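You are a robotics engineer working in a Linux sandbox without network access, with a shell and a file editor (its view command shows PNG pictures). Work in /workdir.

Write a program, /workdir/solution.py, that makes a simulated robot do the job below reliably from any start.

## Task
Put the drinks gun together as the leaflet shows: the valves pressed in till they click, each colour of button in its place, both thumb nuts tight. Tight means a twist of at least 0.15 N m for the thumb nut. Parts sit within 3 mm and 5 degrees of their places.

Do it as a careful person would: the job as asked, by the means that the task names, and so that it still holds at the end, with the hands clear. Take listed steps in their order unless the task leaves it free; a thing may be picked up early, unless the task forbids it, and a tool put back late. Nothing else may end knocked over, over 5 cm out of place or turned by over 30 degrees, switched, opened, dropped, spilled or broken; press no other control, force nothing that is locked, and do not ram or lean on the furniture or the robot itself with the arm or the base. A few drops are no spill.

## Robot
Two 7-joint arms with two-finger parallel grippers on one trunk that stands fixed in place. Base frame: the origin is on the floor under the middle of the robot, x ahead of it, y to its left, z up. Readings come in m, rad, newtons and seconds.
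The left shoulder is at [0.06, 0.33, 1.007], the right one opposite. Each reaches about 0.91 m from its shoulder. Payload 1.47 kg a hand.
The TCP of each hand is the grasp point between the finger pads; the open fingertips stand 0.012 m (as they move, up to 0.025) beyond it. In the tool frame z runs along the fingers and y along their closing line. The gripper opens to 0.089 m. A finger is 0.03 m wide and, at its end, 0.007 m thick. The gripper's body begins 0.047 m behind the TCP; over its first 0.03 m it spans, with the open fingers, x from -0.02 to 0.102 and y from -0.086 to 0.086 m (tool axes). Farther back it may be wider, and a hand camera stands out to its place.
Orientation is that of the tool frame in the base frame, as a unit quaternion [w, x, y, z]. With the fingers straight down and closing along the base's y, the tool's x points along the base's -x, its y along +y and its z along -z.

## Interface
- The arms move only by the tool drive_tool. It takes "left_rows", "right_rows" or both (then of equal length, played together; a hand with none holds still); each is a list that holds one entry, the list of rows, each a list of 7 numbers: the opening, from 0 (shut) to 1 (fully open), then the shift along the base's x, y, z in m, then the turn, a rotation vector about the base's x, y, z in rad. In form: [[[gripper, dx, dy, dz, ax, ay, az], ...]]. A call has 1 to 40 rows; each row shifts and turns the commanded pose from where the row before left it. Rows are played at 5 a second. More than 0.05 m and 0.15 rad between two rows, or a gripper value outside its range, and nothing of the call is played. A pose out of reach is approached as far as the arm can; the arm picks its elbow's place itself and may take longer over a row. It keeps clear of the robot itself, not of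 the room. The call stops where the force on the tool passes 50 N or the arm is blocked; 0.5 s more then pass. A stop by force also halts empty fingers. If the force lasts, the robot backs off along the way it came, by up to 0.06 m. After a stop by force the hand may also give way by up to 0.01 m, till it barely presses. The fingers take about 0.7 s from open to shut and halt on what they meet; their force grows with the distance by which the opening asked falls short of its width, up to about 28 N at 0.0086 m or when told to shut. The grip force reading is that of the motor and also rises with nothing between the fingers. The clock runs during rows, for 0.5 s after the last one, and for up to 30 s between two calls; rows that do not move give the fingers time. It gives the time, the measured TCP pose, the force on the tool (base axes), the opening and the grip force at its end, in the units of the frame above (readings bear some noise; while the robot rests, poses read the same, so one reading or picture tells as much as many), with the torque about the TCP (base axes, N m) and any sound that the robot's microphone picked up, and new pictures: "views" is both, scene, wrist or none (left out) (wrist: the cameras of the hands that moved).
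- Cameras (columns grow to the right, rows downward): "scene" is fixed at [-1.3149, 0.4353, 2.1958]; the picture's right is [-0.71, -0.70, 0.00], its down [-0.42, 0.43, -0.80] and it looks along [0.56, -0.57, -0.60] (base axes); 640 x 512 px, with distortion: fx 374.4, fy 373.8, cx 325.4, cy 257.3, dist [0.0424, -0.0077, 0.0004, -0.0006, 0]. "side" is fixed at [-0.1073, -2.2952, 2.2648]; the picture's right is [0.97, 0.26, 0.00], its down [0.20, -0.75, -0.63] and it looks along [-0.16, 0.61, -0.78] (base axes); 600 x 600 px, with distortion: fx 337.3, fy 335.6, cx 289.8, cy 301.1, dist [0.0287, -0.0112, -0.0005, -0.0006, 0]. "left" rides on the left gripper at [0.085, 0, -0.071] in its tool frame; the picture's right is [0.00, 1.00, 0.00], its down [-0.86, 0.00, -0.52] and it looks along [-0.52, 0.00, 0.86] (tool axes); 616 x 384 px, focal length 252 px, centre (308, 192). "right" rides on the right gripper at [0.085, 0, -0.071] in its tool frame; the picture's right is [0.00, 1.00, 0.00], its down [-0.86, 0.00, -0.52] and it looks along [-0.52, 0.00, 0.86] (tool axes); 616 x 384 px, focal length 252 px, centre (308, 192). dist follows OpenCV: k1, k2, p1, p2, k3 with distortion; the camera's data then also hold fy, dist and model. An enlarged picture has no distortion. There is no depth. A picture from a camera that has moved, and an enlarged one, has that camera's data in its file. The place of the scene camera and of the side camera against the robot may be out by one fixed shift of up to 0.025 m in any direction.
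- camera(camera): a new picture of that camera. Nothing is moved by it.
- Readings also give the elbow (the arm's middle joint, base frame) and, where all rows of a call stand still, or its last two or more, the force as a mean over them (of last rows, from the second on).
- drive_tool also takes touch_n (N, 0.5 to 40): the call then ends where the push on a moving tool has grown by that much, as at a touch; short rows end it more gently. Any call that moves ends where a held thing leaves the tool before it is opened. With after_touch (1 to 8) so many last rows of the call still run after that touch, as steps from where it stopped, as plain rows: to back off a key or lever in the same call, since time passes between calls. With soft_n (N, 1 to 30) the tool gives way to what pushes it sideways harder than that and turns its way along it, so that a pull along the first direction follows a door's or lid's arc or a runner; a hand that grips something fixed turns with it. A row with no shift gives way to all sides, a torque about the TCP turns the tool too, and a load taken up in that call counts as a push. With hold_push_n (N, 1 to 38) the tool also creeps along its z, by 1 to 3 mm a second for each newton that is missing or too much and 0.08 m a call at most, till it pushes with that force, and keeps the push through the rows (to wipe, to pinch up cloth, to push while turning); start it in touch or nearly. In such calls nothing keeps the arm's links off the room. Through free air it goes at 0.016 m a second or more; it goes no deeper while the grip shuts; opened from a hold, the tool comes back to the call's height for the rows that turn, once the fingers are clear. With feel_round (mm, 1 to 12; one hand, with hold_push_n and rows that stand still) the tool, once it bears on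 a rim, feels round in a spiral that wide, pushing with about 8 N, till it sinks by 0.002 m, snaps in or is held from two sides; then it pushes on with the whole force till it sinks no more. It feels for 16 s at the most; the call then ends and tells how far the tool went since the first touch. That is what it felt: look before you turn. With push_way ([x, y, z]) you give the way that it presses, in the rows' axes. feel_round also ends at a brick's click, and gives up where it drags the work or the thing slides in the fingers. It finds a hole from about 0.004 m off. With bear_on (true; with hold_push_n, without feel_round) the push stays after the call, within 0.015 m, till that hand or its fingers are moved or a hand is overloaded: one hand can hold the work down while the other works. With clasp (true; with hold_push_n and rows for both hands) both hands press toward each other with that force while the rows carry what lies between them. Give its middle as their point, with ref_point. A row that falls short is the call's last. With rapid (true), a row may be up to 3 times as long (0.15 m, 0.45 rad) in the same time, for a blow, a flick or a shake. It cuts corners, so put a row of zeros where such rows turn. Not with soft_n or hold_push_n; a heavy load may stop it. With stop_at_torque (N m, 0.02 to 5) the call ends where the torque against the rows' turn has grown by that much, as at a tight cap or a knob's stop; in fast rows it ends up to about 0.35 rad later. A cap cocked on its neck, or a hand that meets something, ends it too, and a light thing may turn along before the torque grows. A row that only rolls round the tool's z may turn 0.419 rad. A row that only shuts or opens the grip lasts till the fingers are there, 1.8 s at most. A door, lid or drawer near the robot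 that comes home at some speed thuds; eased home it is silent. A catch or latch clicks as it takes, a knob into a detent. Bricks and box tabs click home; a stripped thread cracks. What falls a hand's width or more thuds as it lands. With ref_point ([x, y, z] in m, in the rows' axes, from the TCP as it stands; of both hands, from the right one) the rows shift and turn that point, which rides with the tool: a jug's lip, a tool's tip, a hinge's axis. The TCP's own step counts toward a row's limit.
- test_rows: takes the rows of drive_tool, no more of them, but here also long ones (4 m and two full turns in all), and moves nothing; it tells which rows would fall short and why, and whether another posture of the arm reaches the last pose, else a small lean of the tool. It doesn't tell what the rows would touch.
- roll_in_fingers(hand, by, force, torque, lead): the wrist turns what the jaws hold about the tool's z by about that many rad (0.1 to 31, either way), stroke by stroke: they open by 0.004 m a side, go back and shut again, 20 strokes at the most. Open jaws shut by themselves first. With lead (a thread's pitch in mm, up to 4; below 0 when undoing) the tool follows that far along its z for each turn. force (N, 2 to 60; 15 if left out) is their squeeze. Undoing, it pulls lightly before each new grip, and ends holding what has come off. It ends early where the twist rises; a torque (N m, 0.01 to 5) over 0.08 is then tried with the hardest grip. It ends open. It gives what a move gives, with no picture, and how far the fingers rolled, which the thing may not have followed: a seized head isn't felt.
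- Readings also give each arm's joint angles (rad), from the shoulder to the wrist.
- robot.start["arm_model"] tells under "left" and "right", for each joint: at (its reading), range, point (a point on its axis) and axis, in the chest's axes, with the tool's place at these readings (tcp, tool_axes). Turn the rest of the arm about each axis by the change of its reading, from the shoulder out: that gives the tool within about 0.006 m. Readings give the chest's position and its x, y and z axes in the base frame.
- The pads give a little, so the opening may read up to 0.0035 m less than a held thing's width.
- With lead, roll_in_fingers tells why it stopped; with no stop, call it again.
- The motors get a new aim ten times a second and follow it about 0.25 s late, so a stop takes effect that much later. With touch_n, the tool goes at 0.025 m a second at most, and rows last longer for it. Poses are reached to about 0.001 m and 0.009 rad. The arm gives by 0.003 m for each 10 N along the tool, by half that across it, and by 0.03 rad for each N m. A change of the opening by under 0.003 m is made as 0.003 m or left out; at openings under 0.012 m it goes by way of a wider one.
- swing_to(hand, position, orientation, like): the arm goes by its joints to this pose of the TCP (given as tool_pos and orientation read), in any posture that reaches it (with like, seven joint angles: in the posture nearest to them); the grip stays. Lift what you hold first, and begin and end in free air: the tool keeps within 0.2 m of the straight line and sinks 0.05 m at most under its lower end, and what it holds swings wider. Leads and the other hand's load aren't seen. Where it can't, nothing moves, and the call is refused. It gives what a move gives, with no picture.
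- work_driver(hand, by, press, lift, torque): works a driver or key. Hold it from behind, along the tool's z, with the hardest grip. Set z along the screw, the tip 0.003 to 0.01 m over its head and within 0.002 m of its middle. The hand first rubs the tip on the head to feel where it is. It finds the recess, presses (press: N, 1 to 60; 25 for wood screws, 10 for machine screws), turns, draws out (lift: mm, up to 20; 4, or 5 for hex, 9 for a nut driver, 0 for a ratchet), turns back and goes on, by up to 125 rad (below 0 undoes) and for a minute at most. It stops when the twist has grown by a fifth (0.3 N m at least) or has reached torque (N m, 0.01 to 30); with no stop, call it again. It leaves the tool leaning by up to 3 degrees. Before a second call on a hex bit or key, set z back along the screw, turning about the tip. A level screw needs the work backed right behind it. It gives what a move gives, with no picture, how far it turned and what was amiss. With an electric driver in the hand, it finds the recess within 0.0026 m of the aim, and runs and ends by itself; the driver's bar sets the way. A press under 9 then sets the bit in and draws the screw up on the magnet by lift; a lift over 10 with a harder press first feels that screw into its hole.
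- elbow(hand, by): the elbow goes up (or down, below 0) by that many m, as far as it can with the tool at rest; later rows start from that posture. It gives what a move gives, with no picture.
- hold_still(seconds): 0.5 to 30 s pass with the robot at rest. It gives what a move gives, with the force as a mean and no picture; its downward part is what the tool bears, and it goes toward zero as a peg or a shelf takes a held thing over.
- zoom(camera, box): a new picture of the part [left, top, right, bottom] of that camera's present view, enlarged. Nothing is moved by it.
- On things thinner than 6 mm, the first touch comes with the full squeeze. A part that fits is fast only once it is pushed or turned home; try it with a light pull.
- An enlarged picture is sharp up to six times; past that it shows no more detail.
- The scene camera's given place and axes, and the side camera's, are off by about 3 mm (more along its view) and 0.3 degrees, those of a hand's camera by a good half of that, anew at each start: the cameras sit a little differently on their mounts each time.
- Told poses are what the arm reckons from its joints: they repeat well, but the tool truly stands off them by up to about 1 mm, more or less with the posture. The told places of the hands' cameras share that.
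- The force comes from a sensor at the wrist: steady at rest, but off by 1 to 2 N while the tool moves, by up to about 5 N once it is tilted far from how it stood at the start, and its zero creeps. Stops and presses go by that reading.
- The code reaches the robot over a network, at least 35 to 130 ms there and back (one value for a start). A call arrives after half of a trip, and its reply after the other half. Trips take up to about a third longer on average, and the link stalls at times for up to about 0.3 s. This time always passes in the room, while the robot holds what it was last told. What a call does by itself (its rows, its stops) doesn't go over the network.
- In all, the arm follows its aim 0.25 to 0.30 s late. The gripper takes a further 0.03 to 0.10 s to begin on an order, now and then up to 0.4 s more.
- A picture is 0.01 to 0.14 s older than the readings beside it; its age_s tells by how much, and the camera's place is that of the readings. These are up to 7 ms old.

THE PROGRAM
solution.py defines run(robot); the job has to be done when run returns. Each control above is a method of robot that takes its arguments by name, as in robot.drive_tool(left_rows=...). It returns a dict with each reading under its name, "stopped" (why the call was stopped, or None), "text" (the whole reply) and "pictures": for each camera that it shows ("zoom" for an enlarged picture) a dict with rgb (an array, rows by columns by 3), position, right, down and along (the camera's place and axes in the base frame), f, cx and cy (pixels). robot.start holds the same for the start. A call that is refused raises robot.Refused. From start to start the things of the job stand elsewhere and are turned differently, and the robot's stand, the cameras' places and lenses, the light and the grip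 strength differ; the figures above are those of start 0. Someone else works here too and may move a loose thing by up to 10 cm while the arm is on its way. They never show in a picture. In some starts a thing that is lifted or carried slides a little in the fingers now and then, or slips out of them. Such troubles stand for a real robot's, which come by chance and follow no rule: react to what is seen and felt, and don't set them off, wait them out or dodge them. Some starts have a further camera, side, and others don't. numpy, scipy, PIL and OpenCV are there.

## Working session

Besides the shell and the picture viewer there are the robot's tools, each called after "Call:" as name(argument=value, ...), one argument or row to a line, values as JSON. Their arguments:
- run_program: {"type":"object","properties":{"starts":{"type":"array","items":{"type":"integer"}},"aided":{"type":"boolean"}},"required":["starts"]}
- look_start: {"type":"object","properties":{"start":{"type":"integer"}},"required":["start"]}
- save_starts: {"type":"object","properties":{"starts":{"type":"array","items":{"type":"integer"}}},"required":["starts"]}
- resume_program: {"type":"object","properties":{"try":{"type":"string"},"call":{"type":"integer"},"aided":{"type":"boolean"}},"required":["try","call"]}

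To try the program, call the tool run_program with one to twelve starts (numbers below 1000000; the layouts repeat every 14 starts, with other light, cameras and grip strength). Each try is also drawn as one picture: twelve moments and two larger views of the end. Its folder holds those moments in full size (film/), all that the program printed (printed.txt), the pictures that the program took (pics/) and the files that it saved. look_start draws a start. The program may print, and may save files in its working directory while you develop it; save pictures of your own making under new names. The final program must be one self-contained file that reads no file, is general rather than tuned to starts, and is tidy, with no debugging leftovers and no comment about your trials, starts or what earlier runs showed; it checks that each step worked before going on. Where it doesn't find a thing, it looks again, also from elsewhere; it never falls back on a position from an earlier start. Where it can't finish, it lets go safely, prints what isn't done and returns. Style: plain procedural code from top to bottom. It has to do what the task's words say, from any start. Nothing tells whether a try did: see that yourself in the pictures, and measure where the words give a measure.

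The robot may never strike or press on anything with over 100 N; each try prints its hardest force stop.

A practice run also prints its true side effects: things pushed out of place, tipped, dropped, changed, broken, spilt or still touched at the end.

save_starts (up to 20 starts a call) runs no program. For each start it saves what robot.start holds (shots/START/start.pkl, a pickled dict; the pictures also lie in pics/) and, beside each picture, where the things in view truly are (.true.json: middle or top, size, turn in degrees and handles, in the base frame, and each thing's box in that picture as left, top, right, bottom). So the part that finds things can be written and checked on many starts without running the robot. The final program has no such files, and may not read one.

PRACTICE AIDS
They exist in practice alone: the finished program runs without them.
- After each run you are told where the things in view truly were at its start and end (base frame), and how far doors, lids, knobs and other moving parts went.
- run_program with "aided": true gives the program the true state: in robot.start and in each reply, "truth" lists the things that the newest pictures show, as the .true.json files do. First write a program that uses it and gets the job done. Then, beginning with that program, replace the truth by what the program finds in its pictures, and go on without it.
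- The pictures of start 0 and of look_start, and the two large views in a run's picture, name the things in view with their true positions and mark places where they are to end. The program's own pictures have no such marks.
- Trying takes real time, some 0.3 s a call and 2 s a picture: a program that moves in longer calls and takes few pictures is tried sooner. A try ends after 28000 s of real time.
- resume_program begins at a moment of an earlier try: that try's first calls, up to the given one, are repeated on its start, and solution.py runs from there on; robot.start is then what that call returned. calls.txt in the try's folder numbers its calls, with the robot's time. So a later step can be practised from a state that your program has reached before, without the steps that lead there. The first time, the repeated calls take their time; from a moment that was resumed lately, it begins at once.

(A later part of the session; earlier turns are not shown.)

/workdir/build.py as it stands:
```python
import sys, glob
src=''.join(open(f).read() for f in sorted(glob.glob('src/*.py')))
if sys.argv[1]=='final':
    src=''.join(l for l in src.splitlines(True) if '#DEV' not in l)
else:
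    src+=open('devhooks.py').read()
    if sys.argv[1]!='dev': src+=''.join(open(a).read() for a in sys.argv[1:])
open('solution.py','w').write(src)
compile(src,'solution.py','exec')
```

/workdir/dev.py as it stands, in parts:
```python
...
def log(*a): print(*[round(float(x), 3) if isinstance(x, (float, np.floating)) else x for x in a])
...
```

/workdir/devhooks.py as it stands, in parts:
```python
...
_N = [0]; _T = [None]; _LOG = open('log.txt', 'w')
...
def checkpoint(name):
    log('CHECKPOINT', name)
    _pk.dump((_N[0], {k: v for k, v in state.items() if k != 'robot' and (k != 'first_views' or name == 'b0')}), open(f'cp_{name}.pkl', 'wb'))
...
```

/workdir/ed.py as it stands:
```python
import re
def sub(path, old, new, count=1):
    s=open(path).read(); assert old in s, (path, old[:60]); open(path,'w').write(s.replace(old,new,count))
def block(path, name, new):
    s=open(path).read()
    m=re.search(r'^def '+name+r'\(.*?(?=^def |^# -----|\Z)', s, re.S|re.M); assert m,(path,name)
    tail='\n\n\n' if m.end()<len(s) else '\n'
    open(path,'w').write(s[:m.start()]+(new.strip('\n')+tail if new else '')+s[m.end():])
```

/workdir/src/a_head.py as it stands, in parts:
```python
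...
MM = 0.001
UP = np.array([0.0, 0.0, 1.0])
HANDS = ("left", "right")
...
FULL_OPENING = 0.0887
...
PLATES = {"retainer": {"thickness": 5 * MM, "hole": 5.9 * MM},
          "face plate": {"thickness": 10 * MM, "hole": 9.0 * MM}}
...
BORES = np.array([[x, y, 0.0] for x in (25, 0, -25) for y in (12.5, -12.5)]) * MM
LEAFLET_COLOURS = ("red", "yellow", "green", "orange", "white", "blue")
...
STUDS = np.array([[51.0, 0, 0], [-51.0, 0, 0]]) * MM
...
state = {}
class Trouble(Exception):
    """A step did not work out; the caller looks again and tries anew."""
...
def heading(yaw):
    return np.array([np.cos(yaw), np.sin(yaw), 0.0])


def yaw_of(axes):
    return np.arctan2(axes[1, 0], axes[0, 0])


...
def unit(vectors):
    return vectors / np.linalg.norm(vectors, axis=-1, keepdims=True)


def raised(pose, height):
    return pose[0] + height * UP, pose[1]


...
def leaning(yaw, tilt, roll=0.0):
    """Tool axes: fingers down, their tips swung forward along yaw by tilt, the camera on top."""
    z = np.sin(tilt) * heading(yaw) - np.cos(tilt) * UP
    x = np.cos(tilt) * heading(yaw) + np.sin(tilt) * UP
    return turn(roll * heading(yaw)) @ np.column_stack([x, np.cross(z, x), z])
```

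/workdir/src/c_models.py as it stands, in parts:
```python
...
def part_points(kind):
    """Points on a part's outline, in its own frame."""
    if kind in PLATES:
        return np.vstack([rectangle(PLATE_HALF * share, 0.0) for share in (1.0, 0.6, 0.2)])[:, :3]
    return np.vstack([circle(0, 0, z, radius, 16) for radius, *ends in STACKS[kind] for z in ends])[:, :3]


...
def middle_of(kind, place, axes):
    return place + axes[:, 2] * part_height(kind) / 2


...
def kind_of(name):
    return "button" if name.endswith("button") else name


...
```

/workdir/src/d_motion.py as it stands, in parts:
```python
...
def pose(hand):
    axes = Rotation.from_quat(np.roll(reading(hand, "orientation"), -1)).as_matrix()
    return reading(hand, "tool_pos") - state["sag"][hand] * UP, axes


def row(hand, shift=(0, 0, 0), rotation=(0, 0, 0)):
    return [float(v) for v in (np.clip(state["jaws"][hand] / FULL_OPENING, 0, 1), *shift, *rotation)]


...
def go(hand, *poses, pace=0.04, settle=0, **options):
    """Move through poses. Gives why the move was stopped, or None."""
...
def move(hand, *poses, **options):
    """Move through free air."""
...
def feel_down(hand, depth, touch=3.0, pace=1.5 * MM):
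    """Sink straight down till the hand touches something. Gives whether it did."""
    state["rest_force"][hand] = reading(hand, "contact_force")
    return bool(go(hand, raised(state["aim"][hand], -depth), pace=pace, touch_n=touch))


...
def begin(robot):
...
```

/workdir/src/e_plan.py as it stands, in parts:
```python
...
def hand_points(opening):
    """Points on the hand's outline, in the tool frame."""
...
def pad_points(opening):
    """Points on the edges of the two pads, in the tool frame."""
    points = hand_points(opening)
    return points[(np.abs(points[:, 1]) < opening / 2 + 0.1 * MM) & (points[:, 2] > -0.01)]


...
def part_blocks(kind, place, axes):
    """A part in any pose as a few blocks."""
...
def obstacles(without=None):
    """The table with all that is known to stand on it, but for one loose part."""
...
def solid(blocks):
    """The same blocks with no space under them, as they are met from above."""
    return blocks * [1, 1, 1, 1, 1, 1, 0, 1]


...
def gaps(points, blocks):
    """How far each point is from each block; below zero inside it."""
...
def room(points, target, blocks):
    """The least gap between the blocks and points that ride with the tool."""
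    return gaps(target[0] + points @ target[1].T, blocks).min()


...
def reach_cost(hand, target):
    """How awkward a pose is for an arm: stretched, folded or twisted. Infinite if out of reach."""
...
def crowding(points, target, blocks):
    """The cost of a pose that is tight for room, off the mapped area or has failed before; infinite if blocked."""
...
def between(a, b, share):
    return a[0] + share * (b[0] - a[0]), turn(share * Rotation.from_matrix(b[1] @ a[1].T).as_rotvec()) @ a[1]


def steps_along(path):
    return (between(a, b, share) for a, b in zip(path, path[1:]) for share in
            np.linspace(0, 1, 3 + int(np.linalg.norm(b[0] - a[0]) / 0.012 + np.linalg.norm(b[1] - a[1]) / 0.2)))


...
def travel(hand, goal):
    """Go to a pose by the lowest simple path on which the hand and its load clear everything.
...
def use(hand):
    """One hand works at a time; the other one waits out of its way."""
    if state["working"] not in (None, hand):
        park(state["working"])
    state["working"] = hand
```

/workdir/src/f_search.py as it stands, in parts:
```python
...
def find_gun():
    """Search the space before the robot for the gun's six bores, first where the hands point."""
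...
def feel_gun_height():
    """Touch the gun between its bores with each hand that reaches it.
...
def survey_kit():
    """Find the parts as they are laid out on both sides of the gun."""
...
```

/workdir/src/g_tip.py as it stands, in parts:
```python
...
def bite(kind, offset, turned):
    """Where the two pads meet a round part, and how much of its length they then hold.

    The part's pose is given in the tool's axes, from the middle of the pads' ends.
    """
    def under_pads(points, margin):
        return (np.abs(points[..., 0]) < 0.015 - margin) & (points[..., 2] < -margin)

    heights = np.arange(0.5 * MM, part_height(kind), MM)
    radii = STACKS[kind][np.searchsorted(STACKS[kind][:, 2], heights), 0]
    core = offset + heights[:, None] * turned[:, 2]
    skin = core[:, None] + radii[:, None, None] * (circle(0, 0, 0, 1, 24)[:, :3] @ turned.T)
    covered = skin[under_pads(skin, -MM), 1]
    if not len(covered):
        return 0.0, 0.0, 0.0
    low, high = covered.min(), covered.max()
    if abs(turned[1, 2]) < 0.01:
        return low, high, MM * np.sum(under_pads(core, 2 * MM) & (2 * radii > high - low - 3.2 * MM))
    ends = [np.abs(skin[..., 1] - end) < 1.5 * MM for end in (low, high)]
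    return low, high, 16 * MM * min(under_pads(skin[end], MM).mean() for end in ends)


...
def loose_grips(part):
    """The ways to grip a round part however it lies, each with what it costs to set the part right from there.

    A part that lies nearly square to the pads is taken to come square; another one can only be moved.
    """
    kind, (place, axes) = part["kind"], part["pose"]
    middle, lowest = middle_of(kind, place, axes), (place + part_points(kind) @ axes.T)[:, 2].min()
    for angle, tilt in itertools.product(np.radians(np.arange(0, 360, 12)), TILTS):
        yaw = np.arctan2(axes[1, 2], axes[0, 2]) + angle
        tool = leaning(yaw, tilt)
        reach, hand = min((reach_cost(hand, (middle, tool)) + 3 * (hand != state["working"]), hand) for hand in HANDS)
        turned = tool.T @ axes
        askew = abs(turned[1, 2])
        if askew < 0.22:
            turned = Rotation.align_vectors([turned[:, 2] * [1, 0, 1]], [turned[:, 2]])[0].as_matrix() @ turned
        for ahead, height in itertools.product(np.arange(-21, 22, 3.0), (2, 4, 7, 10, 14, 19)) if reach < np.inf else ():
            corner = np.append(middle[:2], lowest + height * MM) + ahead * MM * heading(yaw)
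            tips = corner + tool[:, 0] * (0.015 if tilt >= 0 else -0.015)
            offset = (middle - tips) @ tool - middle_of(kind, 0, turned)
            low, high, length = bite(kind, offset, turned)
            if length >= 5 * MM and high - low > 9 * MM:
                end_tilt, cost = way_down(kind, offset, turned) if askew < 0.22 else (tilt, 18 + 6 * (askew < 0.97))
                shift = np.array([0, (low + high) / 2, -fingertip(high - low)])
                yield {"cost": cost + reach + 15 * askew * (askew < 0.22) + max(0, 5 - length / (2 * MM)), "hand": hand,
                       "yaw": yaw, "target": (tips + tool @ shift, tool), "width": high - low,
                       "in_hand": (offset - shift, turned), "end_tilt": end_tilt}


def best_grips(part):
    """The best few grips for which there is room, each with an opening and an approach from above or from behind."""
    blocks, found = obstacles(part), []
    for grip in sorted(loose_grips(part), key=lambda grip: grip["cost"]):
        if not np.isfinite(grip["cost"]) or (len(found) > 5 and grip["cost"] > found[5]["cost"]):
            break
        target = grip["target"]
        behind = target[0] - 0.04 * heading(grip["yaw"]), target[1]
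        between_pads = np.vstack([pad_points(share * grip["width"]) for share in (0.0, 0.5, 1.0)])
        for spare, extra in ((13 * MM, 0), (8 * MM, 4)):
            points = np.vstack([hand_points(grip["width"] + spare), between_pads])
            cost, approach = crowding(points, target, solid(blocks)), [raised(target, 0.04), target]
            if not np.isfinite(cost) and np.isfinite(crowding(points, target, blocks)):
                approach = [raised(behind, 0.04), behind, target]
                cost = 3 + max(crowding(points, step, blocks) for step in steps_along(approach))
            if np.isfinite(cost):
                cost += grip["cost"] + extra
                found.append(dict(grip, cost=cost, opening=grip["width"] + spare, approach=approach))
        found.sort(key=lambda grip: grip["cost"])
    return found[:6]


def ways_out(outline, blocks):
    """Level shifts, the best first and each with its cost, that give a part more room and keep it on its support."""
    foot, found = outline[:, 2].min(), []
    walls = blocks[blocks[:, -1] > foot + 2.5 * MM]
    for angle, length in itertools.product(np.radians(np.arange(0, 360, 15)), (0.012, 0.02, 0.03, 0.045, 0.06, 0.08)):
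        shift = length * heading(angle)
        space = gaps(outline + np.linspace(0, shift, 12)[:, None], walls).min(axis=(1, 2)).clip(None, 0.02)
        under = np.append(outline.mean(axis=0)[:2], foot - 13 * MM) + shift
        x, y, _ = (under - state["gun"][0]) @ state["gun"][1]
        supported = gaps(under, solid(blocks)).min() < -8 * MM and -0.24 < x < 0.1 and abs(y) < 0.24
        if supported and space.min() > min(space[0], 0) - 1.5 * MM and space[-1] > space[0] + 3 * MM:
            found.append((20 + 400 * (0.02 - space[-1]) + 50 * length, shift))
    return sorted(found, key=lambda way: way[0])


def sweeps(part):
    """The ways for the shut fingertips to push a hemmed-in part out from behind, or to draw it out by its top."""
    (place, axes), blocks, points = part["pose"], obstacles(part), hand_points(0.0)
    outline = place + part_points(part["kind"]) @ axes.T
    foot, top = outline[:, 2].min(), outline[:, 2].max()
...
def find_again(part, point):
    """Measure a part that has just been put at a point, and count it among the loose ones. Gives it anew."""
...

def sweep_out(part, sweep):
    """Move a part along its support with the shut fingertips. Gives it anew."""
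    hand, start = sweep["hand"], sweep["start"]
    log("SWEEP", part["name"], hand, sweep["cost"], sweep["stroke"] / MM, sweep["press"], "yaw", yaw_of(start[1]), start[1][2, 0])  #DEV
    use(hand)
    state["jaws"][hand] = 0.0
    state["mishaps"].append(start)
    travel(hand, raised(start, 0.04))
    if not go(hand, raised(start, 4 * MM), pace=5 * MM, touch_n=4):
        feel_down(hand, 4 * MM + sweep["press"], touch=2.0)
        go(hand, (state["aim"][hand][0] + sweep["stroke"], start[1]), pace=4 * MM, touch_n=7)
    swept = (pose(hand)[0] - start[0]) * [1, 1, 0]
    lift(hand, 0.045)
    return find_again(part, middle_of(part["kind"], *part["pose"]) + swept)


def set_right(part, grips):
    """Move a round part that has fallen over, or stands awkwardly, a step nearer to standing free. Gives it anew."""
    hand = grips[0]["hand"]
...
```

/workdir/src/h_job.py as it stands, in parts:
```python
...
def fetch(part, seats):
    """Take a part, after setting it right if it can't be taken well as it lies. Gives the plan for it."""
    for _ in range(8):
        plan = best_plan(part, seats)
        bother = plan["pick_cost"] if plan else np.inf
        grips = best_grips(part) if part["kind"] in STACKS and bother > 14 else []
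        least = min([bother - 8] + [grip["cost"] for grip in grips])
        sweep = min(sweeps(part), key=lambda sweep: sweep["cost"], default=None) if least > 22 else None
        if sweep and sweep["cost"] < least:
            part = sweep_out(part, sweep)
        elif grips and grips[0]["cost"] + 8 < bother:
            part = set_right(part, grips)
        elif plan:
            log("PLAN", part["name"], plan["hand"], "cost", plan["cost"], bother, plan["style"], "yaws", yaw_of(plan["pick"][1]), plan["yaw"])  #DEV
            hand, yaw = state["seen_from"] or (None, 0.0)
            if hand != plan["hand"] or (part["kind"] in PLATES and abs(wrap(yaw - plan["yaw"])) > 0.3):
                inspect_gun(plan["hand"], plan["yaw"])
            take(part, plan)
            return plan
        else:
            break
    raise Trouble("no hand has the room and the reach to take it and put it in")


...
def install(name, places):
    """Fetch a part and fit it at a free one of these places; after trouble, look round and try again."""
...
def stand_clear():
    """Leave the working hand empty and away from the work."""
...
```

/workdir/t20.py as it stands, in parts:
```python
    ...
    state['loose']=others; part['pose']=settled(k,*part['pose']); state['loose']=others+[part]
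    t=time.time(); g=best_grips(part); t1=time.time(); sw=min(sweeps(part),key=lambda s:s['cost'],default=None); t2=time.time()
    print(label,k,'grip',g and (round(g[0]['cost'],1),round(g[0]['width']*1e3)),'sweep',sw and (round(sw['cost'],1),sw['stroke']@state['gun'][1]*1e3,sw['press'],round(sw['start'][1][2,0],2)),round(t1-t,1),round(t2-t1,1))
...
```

View /workdir/pics/m.png

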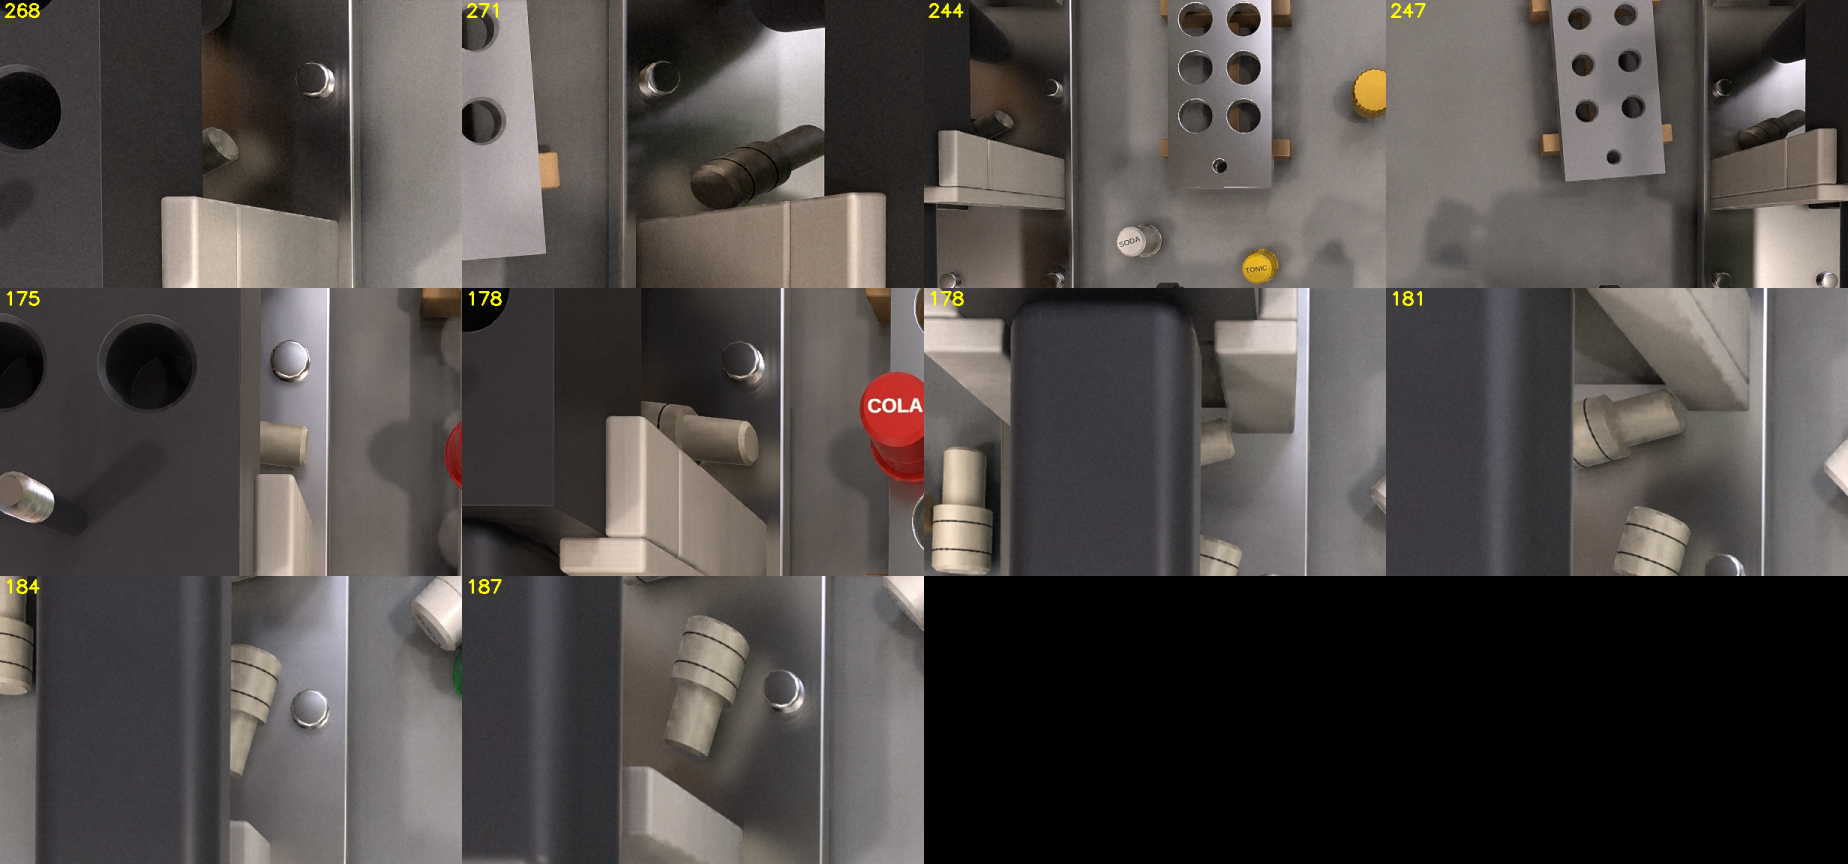

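```bash
cd /workdir; python3 - <<'E'
from ed import *
block('src/g_tip.py','best_grips','''
def approach_to(target, points, blocks):
    """A path to a pose, from above or else from behind, and what it costs for want of room."""
    cost, behind = crowding(points, target, solid(blocks)), (target[0] - 0.04 * heading(yaw_of(target[1])), target[1])
    if np.isfinite(cost) or not np.isfinite(crowding(points, target, blocks)):
        return [raised(target, 0.04), target], cost
    path = [raised(behind, 0.04), behind, target]
    return path, 3 + max(crowding(points, step, blocks) for step in steps_along(path))


def best_grips(part):
    """The best few grips for which there is room, each with an opening and an approach."""
    blocks, found = obstacles(part), []
    for grip in sorted(loose_grips(part), key=lambda grip: grip["cost"]):
        if not np.isfinite(grip["cost"]) or (len(found) > 5 and grip["cost"] > found[5]["cost"]):
            break
        between_pads = np.vstack([pad_points(share * grip["width"]) for share in (0.0, 0.5, 1.0)])
        for opening, extra in ((grip["width"] + 13 * MM, 0), (grip["width"] + 8 * MM, 4)):
            approach, cost = approach_to(grip["target"], np.vstack([hand_points(opening), between_pads]), blocks)
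            if np.isfinite(cost):
                found.append(dict(grip, cost=grip["cost"] + cost + extra, opening=opening, approach=approach))
        found.sort(key=lambda grip: grip["cost"])
    return found[:6]
''')
block('src/g_tip.py','ways_out','''
def ways_out(outline, blocks):
    """Level shifts, the best first and each with its cost, that give a part more room and keep it on its support."""
    foot, found = outline[:, 2].min(), []
    walls = blocks[blocks[:, -1] > foot + 2.5 * MM]

    def space(shift):
        return gaps(outline + shift, solid(walls)).min(axis=1).clip(None, 0.025).mean()

    for angle, length in itertools.product(np.radians(np.arange(0, 360, 15)), (0.012, 0.02, 0.03, 0.045, 0.06, 0.08)):
        shift = length * heading(angle)
        clear = gaps(outline + np.linspace(0, shift, 12)[:, None], walls).min(axis=(1, 2))
        under = np.append(outline.mean(axis=0)[:2], foot - 13 * MM) + shift
        x, y, _ = (under - state["gun"][0]) @ state["gun"][1]
        supported = gaps(under, solid(blocks)).min() < -8 * MM and -0.24 < x < 0.1 and abs(y) < 0.24
        if supported and clear.min() > min(clear[0], 0) - 2.5 * MM and space(shift) > space(0) + 1.5 * MM:
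            found.append((20 + 400 * (0.025 - space(shift)) + 50 * length - clear.min().clip(None, 0) / MM, shift))
    return sorted(found, key=lambda way: way[0])
''')
block('src/g_tip.py','sweeps','''
def best_sweep(part):
    """The best way for the shut fingertips to push a hemmed-in part out from behind, or to draw it out by its top."""
    (place, axes), blocks, points, best = part["pose"], obstacles(part), hand_points(0.0), {"cost": np.inf}
    outline = place + part_points(part["kind"]) @ axes.T
    crowns = np.array(part_blocks(part["kind"], place, axes))[:, [0, 1, -1]]
    top, low = crowns[:, 2].max(), np.append(outline.mean(axis=0)[:2], outline[:, 2].min() + 3.5 * MM)
    for (cost, shift), quarter, tilt in itertools.product(ways_out(outline, blocks), range(4), (0, 0.3, 0.6, 0.9, 1.15)):
        if cost > best["cost"]:
            break
        way = unit(shift)
        tool = leaning(np.arctan2(way[1], way[0]) + quarter * np.pi / 2, tilt)
        placed = points @ tool.T
        tip = placed[placed[:, 2] < placed[:, 2].min() + 0.1 * MM].mean(axis=0)
        placed += low - tip
        back = (placed[placed[:, 2] < top] @ way).max(initial=low @ way) - (outline @ way).min() + 3 * MM
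        strokes = [(low - tip - back * way, shift + 3 * MM * way, 0.0)]
        rolling = np.linalg.norm(np.cross(shift, axes[:, 2])) * (abs(axes[2, 2]) < 0.9)
        strokes += [(crown - tip, shift, 3 * MM) for crown in crowns if crown[2] > top - 3 * MM and rolling < 0.015]
        for (start, stroke, press), hand in itertools.product(strokes, HANDS):
            ends = (start, tool), (start + stroke, tool)
            total = cost + 3 * tilt + 200 * rolling + 3 * (hand != state["working"])
            total += max(reach_cost(hand, end) for end in ends)
            if total < best["cost"]:
                (way_in, entering), (way_back, leaving) = (approach_to(end, points, blocks) for end in ends)
                total += max(entering, leaving, crowding(points, between(*ends, 0.5), blocks))
                if total < best["cost"]:
                    best = {"cost": total, "hand": hand, "in": way_in, "out": way_back[::-1], "press": press}
    return best
''')
block('src/g_tip.py','sweep_out','''
def sweep_out(part, sweep):
    """Move a part along its support with the shut fingertips. Gives it anew."""
    hand, start, end = sweep["hand"], sweep["in"][-1], sweep["out"][0]
    log("SWEEP", part["name"], hand, sweep["cost"], (end[0] - start[0]) / MM, sweep["press"], "yaw", yaw_of(start[1]), start[1][2, 0], len(sweep["in"]), len(sweep["out"]))  #DEV
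    use(hand)
    state["jaws"][hand] = 0.0
    state["mishaps"].append(start)
    travel(hand, sweep["in"][0])
    if go(hand, *[raised(step, sweep["press"]) for step in sweep["in"][1:]], pace=5 * MM, touch_n=4):
        raise Trouble("the fingers met something on their way to it")
    if sweep["press"]:
        feel_down(hand, 2 * sweep["press"], touch=2.0)
    go(hand, (state["aim"][hand][0] + end[0] - start[0], end[1]), pace=4 * MM, touch_n=7)
    short = (pose(hand)[0] - end[0]) * [1, 1, 0]
    move(hand, *[(place + short + sweep["press"] * UP, axes) for place, axes in sweep["out"]], pace=7 * MM)
    return find_again(part, middle_of(part["kind"], *part["pose"]) + end[0] - start[0] + short)
''')
sub('src/h_job.py','''        sweep = min(sweeps(part), key=lambda sweep: sweep["cost"], default=None) if least > 22 else None
''','''        sweep = best_sweep(part) if least > 22 else None
''')
sub('src/g_tip.py','(2, 4, 7, 10, 14, 19)','(2, 4, 5.4, 7, 10, 14, 19)')
sub('src/g_tip.py','under_pads(core, 2 * MM)','under_pads(core, 1.5 * MM)')
s=open('t20.py').read()
s=s.replace("sw=min(sweeps(part),key=lambda s:s['cost'],default=None)","sw=best_sweep(part); sw=dict(sw,start=sw['in'][-1],stroke=sw['out'][0][0]-sw['in'][-1][0]) if 'in' in sw else None")
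open('t20.py','w').write(s)
E
python3 t20.py
```

```text
15[-22. -19. -62.] valve grip [] sweep None 3.5 2.9
19[-31. -92. -66.] button grip [] sweep (np.float64(27.5), array([ 5.11, 19.34,  0.  ]), 0.003, np.float64(0.3)) 23.5 0.9
19[-39.  67. -68.] valve grip (np.float64(54.1), 32) sweep (np.float64(27.5), array([-11.58,  -3.15,   0.  ]), 0.003, np.float64(0.3)) 10.9 0.5
20[-75.  -5. -63.] valve grip [] sweep None 10.3 4.8
20[-113.  -13.  -63.] valve grip [] sweep None 13.2 7.0
27[ 33.  61. -68.] valve grip [] sweep None 11.7 0.2
2@202 valve grip [] sweep (np.float64(31.5), array([11.59,  3.11,  0.  ]), 0.003, np.float64(0.56)) 10.6 1.0
2@762 valve grip (np.float64(7.5), 10) sweep (np.float64(25.5), array([-17.34,  -9.96,   0.  ]), 0.003, np.float64(0.56)) 1.0 0.1
2@826 valve grip (np.float64(11.0), 10) sweep None 2.0 0.1
12@204 valve grip (np.float64(23.4), 31) sweep (np.float64(29.6), array([-20.  ,   0.01,   0.  ]), 0.003, np.float64(0.0)) 9.3 0.9
12@389 valve grip [] sweep (np.float64(25.7), array([ -7.9 , -28.94,   0.  ]), 0.003, np.float64(0.56)) 11.7 0.4
10@86 valve grip (np.float64(47.8), 32) sweep (np.float64(32.2), array([11.59,  3.11,  0.  ]), 0.003, np.float64(0.78)) 3.7 0.8
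3@84 valve grip (np.float64(14.2), 14) sweep (np.float64(24.6), array([-10.01,  17.31,   0.  ]), 0.003, np.float64(0.0)) 2.0 0.4
8@228 valve grip (np.float64(16.7), 14) sweep (np.float64(23.7), array([-10.43,   5.94,   0.  ]), 0.003, np.float64(0.3)) 1.4 0.2
3@312 valve grip (np.float64(17.9), 10) sweep (np.float64(29.7), array([-31.86,   8.62,   0.  ]), 0.0, np.float64(0.56)) 1.4 0.1
```

View /workdir/pics/m.png

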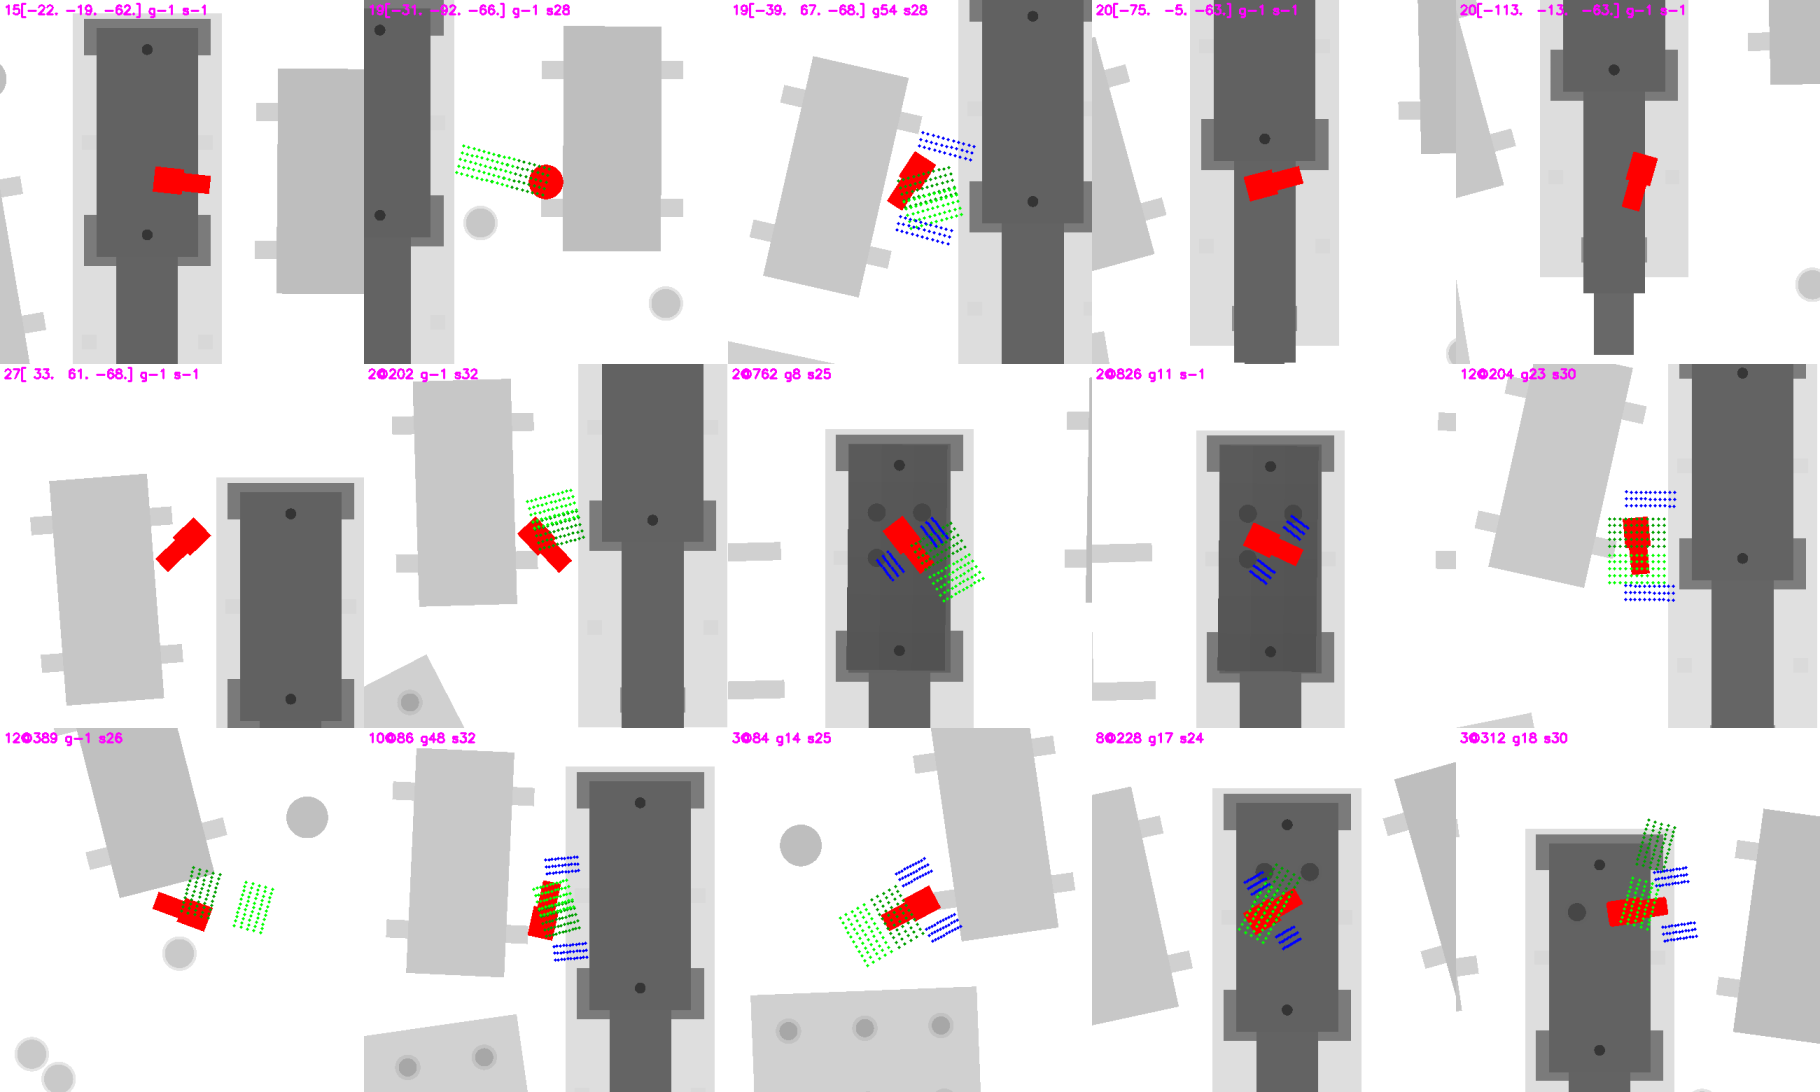

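```bash
cd /workdir; for d in runs/027_* runs/026_start2[89] runs/026_start3[0-2]; do echo $d $(stat -c %y $(ls $d/p0*.pkl | head -1) | cut -c12-19) $(stat -c %y $d/log.txt | cut -c12-19) $(tail -1 $d/log.txt | cut -c1-8); done; df -h /workdir | tail -1
cat > x14.py <<'E'
# stress test: let go of parts at a random moment after the lift
_rng = np.random.default_rng()
_timer = [None]; _done = set()
P_DROP = {'valve': 0.17, 'button': 0.4, 'nut': 0.7, 'retainer': 0.7, 'face plate': 0.7}
_play, _take = play, take
def print(*a, **k):
    import builtins
    if k.get('file'): builtins.print(*a, **k)
def take(part, plan):
    _timer[0] = None
    _take(part, plan)
    key = len(state['built']), part['name']
    if key not in _done:
        _done.add(key)
        if _rng.random() < P_DROP[part['kind']]: _timer[0] = int(_rng.integers(0, 17))
def play(hand, rows, **options):
    if _timer[0] is not None and state['held'] and state['jaws'][hand] == 0:
        if _timer[0] < len(rows):
            k = _timer[0]; _timer[0] = None
            w = (state['held']['width'] + 0.004) / FULL_OPENING
            rows = [list(r) for r in rows][:k + 3] + [row(hand)] * 3
            for r in rows[k:k + 3]: r[0] = w
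            rows = rows[:40]
            log('DROP', state['held']['name'], k, len(rows))
            _play(hand, rows, **options)
            raise Trouble('dropped')
        _timer[0] -= len(rows)
    return _play(hand, rows, **options)
_fetch, _loose_part = fetch, loose_part
_none = [0]
class Skip(Exception): pass
def _count(t):
    if 'no hand' in str(t) or 'nowhere' in str(t):
        _pk.dump({k: v for k, v in state.items() if k not in ('robot', 'first_views')}, open(f'hard{_N[0]}.pkl', 'wb'))
        _none[0] += 1
        if _none[0] >= 2: raise Skip()
def fetch(part, seats):
    try:
        return _fetch(part, seats)
    except Trouble as t:
        _count(t); raise
def loose_part(name):
    try:
        return _loose_part(name)
    except Trouble as t:
        _count(t); raise
def run(robot):
    import builtins
    steps = [("valve", [bore]) for bore in BORES] + [("retainer", [np.zeros(3)])]
    steps += [(f"{colour} button", [bore]) for colour, bore in zip(LEAFLET_COLOURS, BORES)]
    steps += [("face plate", [np.zeros(3)]), ("nut", STUDS), ("nut", STUDS)]
    begin(robot)
    state["wanted"] = [name for name, _ in steps]
    find_gun(); feel_gun_height(); survey_kit(); checkpoint("b0")
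    for name, places in steps:
        _none[0] = 0
        if name == 'valve': places = [BORES[len(state['built'])]]
        if kind_of(name) == 'button' and not any(k == 'valve' and np.allclose(s[:2], places[0][:2]) for k, s in state['built']):
            state['wanted'].remove(name); continue
        try:
            install(name, places)
        except (Trouble, Skip) as t:
            builtins.print('FAILED', name, _N[0]); log('FAILED', name)
            if name in PLATES: break
            state['wanted'].remove(name)
            for p in state['loose']:
                if p['name'] == name and 'sure' in p: p['name'] = 'white button' if name != 'valve' and False else p['name']
            if name == 'valve' and any(p['name'] == name and 'sure' in p for p in state['loose']): state['loose'] = [p for p in state['loose'] if not (p['name'] == name and 'sure' in p)]
    stand_clear()
E
python3 build.py x14.py
```

```text
runs/027_start10 20:30:11 20:38:48 [362]
runs/027_start12 20:30:13 20:48:44 [707]
runs/027_start13 20:30:14 21:17:27 [1724]
runs/027_start2 20:30:25 21:04:48 [1210]
runs/027_start3 20:30:23 20:44:44 [585]
runs/027_start8 20:30:12 20:41:58 [509]
runs/026_start28 05:34:47 06:15:03 [552]
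runs/026_start29 05:35:14 06:08:49 [576]
runs/026_start30 05:35:50 06:07:05 [491]
runs/026_start31 05:34:48 06:18:32 [546]
runs/026_start32 05:34:44 07:01:43 [789]
/dev/vda        252G  3.4G   78G   5% /
```

Call:
run_program(
  starts=[1,4,5,6],
  aided=true,
)

```text
start 1: the program ran to its end; ended at 1741 s after 1203 calls; force stops 0; side effects: none; picture: runs/028_start1/film.png
truly, at the start (base frame, m): red button middle [0.705, -0.169, 0.738], turned -97.0 degrees; yellow button middle [0.527, -0.107, 0.738], turned -92.0 degrees; green button middle [0.517, -0.002, 0.738], turned -107.0 degrees; orange button middle [0.578, -0.195, 0.738], turned -115.0 degrees; white button middle [0.619, -0.088, 0.738], turned -60.0 degrees; blue button middle [0.564, -0.144, 0.738], turned -98.0 degrees; retainer plate middle [0.688, 0.116, 0.744], turned -80.0 degrees; face plate middle [0.734, -0.084, 0.747], turned -90.0 degrees; valve cartridge middle [0.542, 0.187, 0.749], turned -97.0 degrees; valve cartridge middle [0.537, 0.145, 0.749], turned -97.0 degrees; valve cartridge middle [0.532, 0.104, 0.749], turned -97.0 degrees; valve cartridge middle [0.583, 0.182, 0.749], turned -97.0 degrees; valve cartridge middle [0.579, 0.141, 0.749], turned -97.0 degrees; valve cartridge middle [0.574, 0.099, 0.749], turned -97.0 degrees; thumb nut middle [0.791, 0.103, 0.741], turned -96.0 degrees; thumb nut middle [0.78, -0.159, 0.741], turned -109.0 degrees
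truly, at the end (base frame, m): red button middle [0.781, 0.027, 0.819], turned -91.0 degrees; yellow button middle [0.78, 0.002, 0.819], turned -87.0 degrees; green button middle [0.755, 0.027, 0.819], turned 88.0 degrees; orange button middle [0.755, 0.002, 0.819], turned 91.0 degrees; white button middle [0.73, 0.027, 0.82], turned -91.0 degrees; blue button middle [0.73, 0.002, 0.819], turned -93.0 degrees; retainer plate middle [0.755, 0.014, 0.806], turned -91.0 degrees; face plate middle [0.756, 0.015, 0.814], turned -91.0 degrees; valve cartridge middle [0.73, 0.027, 0.804], turned -109.0 degrees; valve cartridge middle [0.78, 0.027, 0.803], turned -97.0 degrees; valve cartridge middle [0.73, 0.002, 0.803], turned -113.0 degrees; valve cartridge middle [0.755, 0.002, 0.803], turned -114.0 degrees; valve cartridge middle [0.78, 0.002, 0.803], turned -112.0 degrees; thumb nut middle [0.806, 0.014, 0.83], turned -123.0 degrees; thumb nut middle [0.704, 0.015, 0.83], turned -132.0 degrees; shipping label middle [0.698, 0.355, 0.805], turned -90.0 degrees

start 4: the program ran to its end; ended at 1140 s after 849 calls; force stops 0; side effects: none; picture: runs/028_start4/film.png
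truly, at the start (base frame, m): red button middle [0.675, -0.129, 0.738], turned -101.0 degrees; yellow button middle [0.591, -0.173, 0.738], turned -111.0 degrees; green button middle [0.683, -0.07, 0.738], turned -80.0 degrees; orange button middle [0.526, -0.086, 0.738], turned -100.0 degrees; white button middle [0.625, -0.057, 0.738], turned -117.0 degrees; blue button middle [0.655, -0.174, 0.738], turned -74.0 degrees; retainer plate middle [0.755, 0.132, 0.744], turned -87.0 degrees; face plate middle [0.782, -0.103, 0.747], turned -74.0 degrees; valve cartridge middle [0.592, 0.214, 0.749], turned -85.0 degrees; valve cartridge middle [0.595, 0.172, 0.749], turned -85.0 degrees; valve cartridge middle [0.598, 0.13, 0.749], turned -85.0 degrees; valve cartridge middle [0.633, 0.217, 0.749], turned -85.0 degrees; valve cartridge middle [0.637, 0.175, 0.749], turned -85.0 degrees; valve cartridge middle [0.64, 0.133, 0.749], turned -85.0 degrees; thumb nut middle [0.748, 0.214, 0.741], turned -94.0 degrees; thumb nut middle [0.77, -0.194, 0.741], turned -82.0 degrees
truly, at the end (base frame, m): red button middle [0.78, 0.028, 0.819], turned -96.0 degrees; yellow button middle [0.779, 0.003, 0.819], turned -95.0 degrees; green button middle [0.755, 0.028, 0.819], turned -86.0 degrees; orange button middle [0.754, 0.003, 0.82], turned -89.0 degrees; white button middle [0.729, 0.027, 0.82], turned -83.0 degrees; blue button middle [0.729, 0.003, 0.82], turned -99.0 degrees; retainer plate middle [0.755, 0.015, 0.806], turned -91.0 degrees; face plate middle [0.754, 0.015, 0.814], turned -91.0 degrees; valve cartridge middle [0.78, 0.027, 0.803], turned -101.0 degrees; valve cartridge middle [0.78, 0.002, 0.803], turned -100.0 degrees; valve cartridge middle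 [0.755, 0.027, 0.803], turned -87.0 degrees; valve cartridge middle [0.755, 0.002, 0.804], turned -117.0 degrees; valve cartridge middle [0.73, 0.028, 0.804], turned -87.0 degrees; valve cartridge middle [0.73, 0.003, 0.804], turned -100.0 degrees; thumb nut middle [0.806, 0.015, 0.83], turned -125.0 degrees; thumb nut middle [0.704, 0.015, 0.83], turned 4.0 degrees

start 5: the program ran to its end; ended at 750 s after 562 calls; force stops 0; side effects: none; picture: runs/028_start5/film.png
truly, at the start (base frame, m): red button middle [0.539, -0.062, 0.738], turned -67.0 degrees; yellow button middle [0.656, -0.143, 0.738], turned -73.0 degrees; green button middle [0.589, -0.084, 0.738], turned -102.0 degrees; orange button middle [0.524, -0.146, 0.738], turned -122.0 degrees; white button middle [0.651, -0.094, 0.738], turned -73.0 degrees; blue button middle [0.7, -0.04, 0.738], turned -95.0 degrees; retainer plate middle [0.718, 0.123, 0.744], turned -103.0 degrees; face plate middle [0.746, -0.113, 0.747], turned -90.0 degrees; valve cartridge middle [0.569, 0.199, 0.749], turned -102.0 degrees; valve cartridge middle [0.56, 0.158, 0.749], turned -102.0 degrees; valve cartridge middle [0.551, 0.116, 0.749], turned -102.0 degrees; valve cartridge middle [0.61, 0.19, 0.749], turned -102.0 degrees; valve cartridge middle [0.601, 0.149, 0.749], turned -102.0 degrees; valve cartridge middle [0.592, 0.108, 0.749], turned -102.0 degrees; thumb nut middle [0.749, 0.207, 0.741], turned -89.0 degrees; thumb nut middle [0.705, -0.186, 0.741], turned -100.0 degrees
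truly, at the end (base frame, m): red button middle [0.539, -0.062, 0.738], turned -67.0 degrees; yellow button middle [0.656, -0.143, 0.738], turned -73.0 degrees; green button middle [0.589, -0.084, 0.738], turned -102.0 degrees; orange button middle [0.524, -0.146, 0.738], turned -122.0 degrees; white button middle [0.651, -0.094, 0.738], turned -73.0 degrees; retainer plate middle [0.795, 0.088, 0.74], turned 102.0 degrees; face plate middle [0.746, -0.113, 0.747], turned -90.0 degrees; valve cartridge middle [0.78, 0.027, 0.803], turned -117.0 degrees; valve cartridge middle [0.78, 0.002, 0.803], turned -117.0 degrees; valve cartridge middle [0.755, 0.027, 0.803], turned -103.0 degrees; valve cartridge middle [0.755, 0.002, 0.803], turned -131.0 degrees; valve cartridge middle [0.729, 0.027, 0.803], turned -101.0 degrees; valve cartridge middle [0.729, 0.002, 0.803], turned -118.0 degrees; thumb nut middle [0.749, 0.207, 0.741], turned -89.0 degrees; thumb nut middle [0.705, -0.186, 0.741], turned -100.0 degrees; shipping label middle [0.698, 0.355, 0.805], turned -90.0 degrees
FAILED retainer 559

start 6: the program ran to its end; ended at 885 s after 679 calls; force stops 1, the hardest at 50 N; side effects: none; picture: runs/028_start6/film.png
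truly, at the start (base frame, m): red button middle [0.54, -0.076, 0.738], turned -81.0 degrees; yellow button middle [0.562, -0.189, 0.738], turned -56.0 degrees; green button middle [0.586, -0.093, 0.738], turned -77.0 degrees; orange button middle [0.632, -0.189, 0.738], turned -69.0 degrees; white button middle [0.652, -0.096, 0.738], turned -73.0 degrees; blue button middle [0.578, -0.131, 0.738], turned -92.0 degrees; retainer plate middle [0.694, 0.118, 0.744], turned -75.0 degrees; face plate middle [0.759, -0.097, 0.747], turned -89.0 degrees; valve cartridge middle [0.522, 0.196, 0.749], turned -81.0 degrees; valve cartridge middle [0.528, 0.155, 0.749], turned -81.0 degrees; valve cartridge middle [0.535, 0.113, 0.749], turned -81.0 degrees; valve cartridge middle [0.563, 0.203, 0.749], turned -81.0 degrees; valve cartridge middle [0.57, 0.162, 0.749], turned -81.0 degrees; valve cartridge middle [0.577, 0.12, 0.749], turned -81.0 degrees; thumb nut middle [0.665, 0.206, 0.741], turned -120.0 degrees; thumb nut middle [0.756, -0.167, 0.741], turned -109.0 degrees
truly, at the end (base frame, m): red button middle [0.54, -0.076, 0.738], turned -81.0 degrees; yellow button middle [0.562, -0.189, 0.738], turned -56.0 degrees; green button middle [0.586, -0.093, 0.738], turned -77.0 degrees; orange button middle [0.632, -0.189, 0.738], turned -69.0 degrees; white button middle [0.652, -0.096, 0.738], turned -73.0 degrees; blue button middle [0.578, -0.131, 0.738], turned -92.0 degrees; retainer plate middle [0.708, 0.078, 0.744], turned -90.0 degrees; face plate middle [0.759, -0.097, 0.747], turned -89.0 degrees; valve cartridge middle [0.754, 0.003, 0.803], turned -112.0 degrees; valve cartridge middle [0.78, 0.003, 0.803], turned -112.0 degrees; valve cartridge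 middle [0.779, 0.028, 0.804], turned -79.0 degrees; valve cartridge middle [0.729, 0.003, 0.803], turned 85.0 degrees; valve cartridge middle [0.729, 0.028, 0.803], turned -47.0 degrees; valve cartridge middle [0.754, 0.028, 0.803], turned -80.0 degrees; thumb nut middle [0.665, 0.206, 0.741], turned -120.0 degrees; thumb nut middle [0.756, -0.167, 0.741], turned -109.0 degrees
FAILED retainer 677
```

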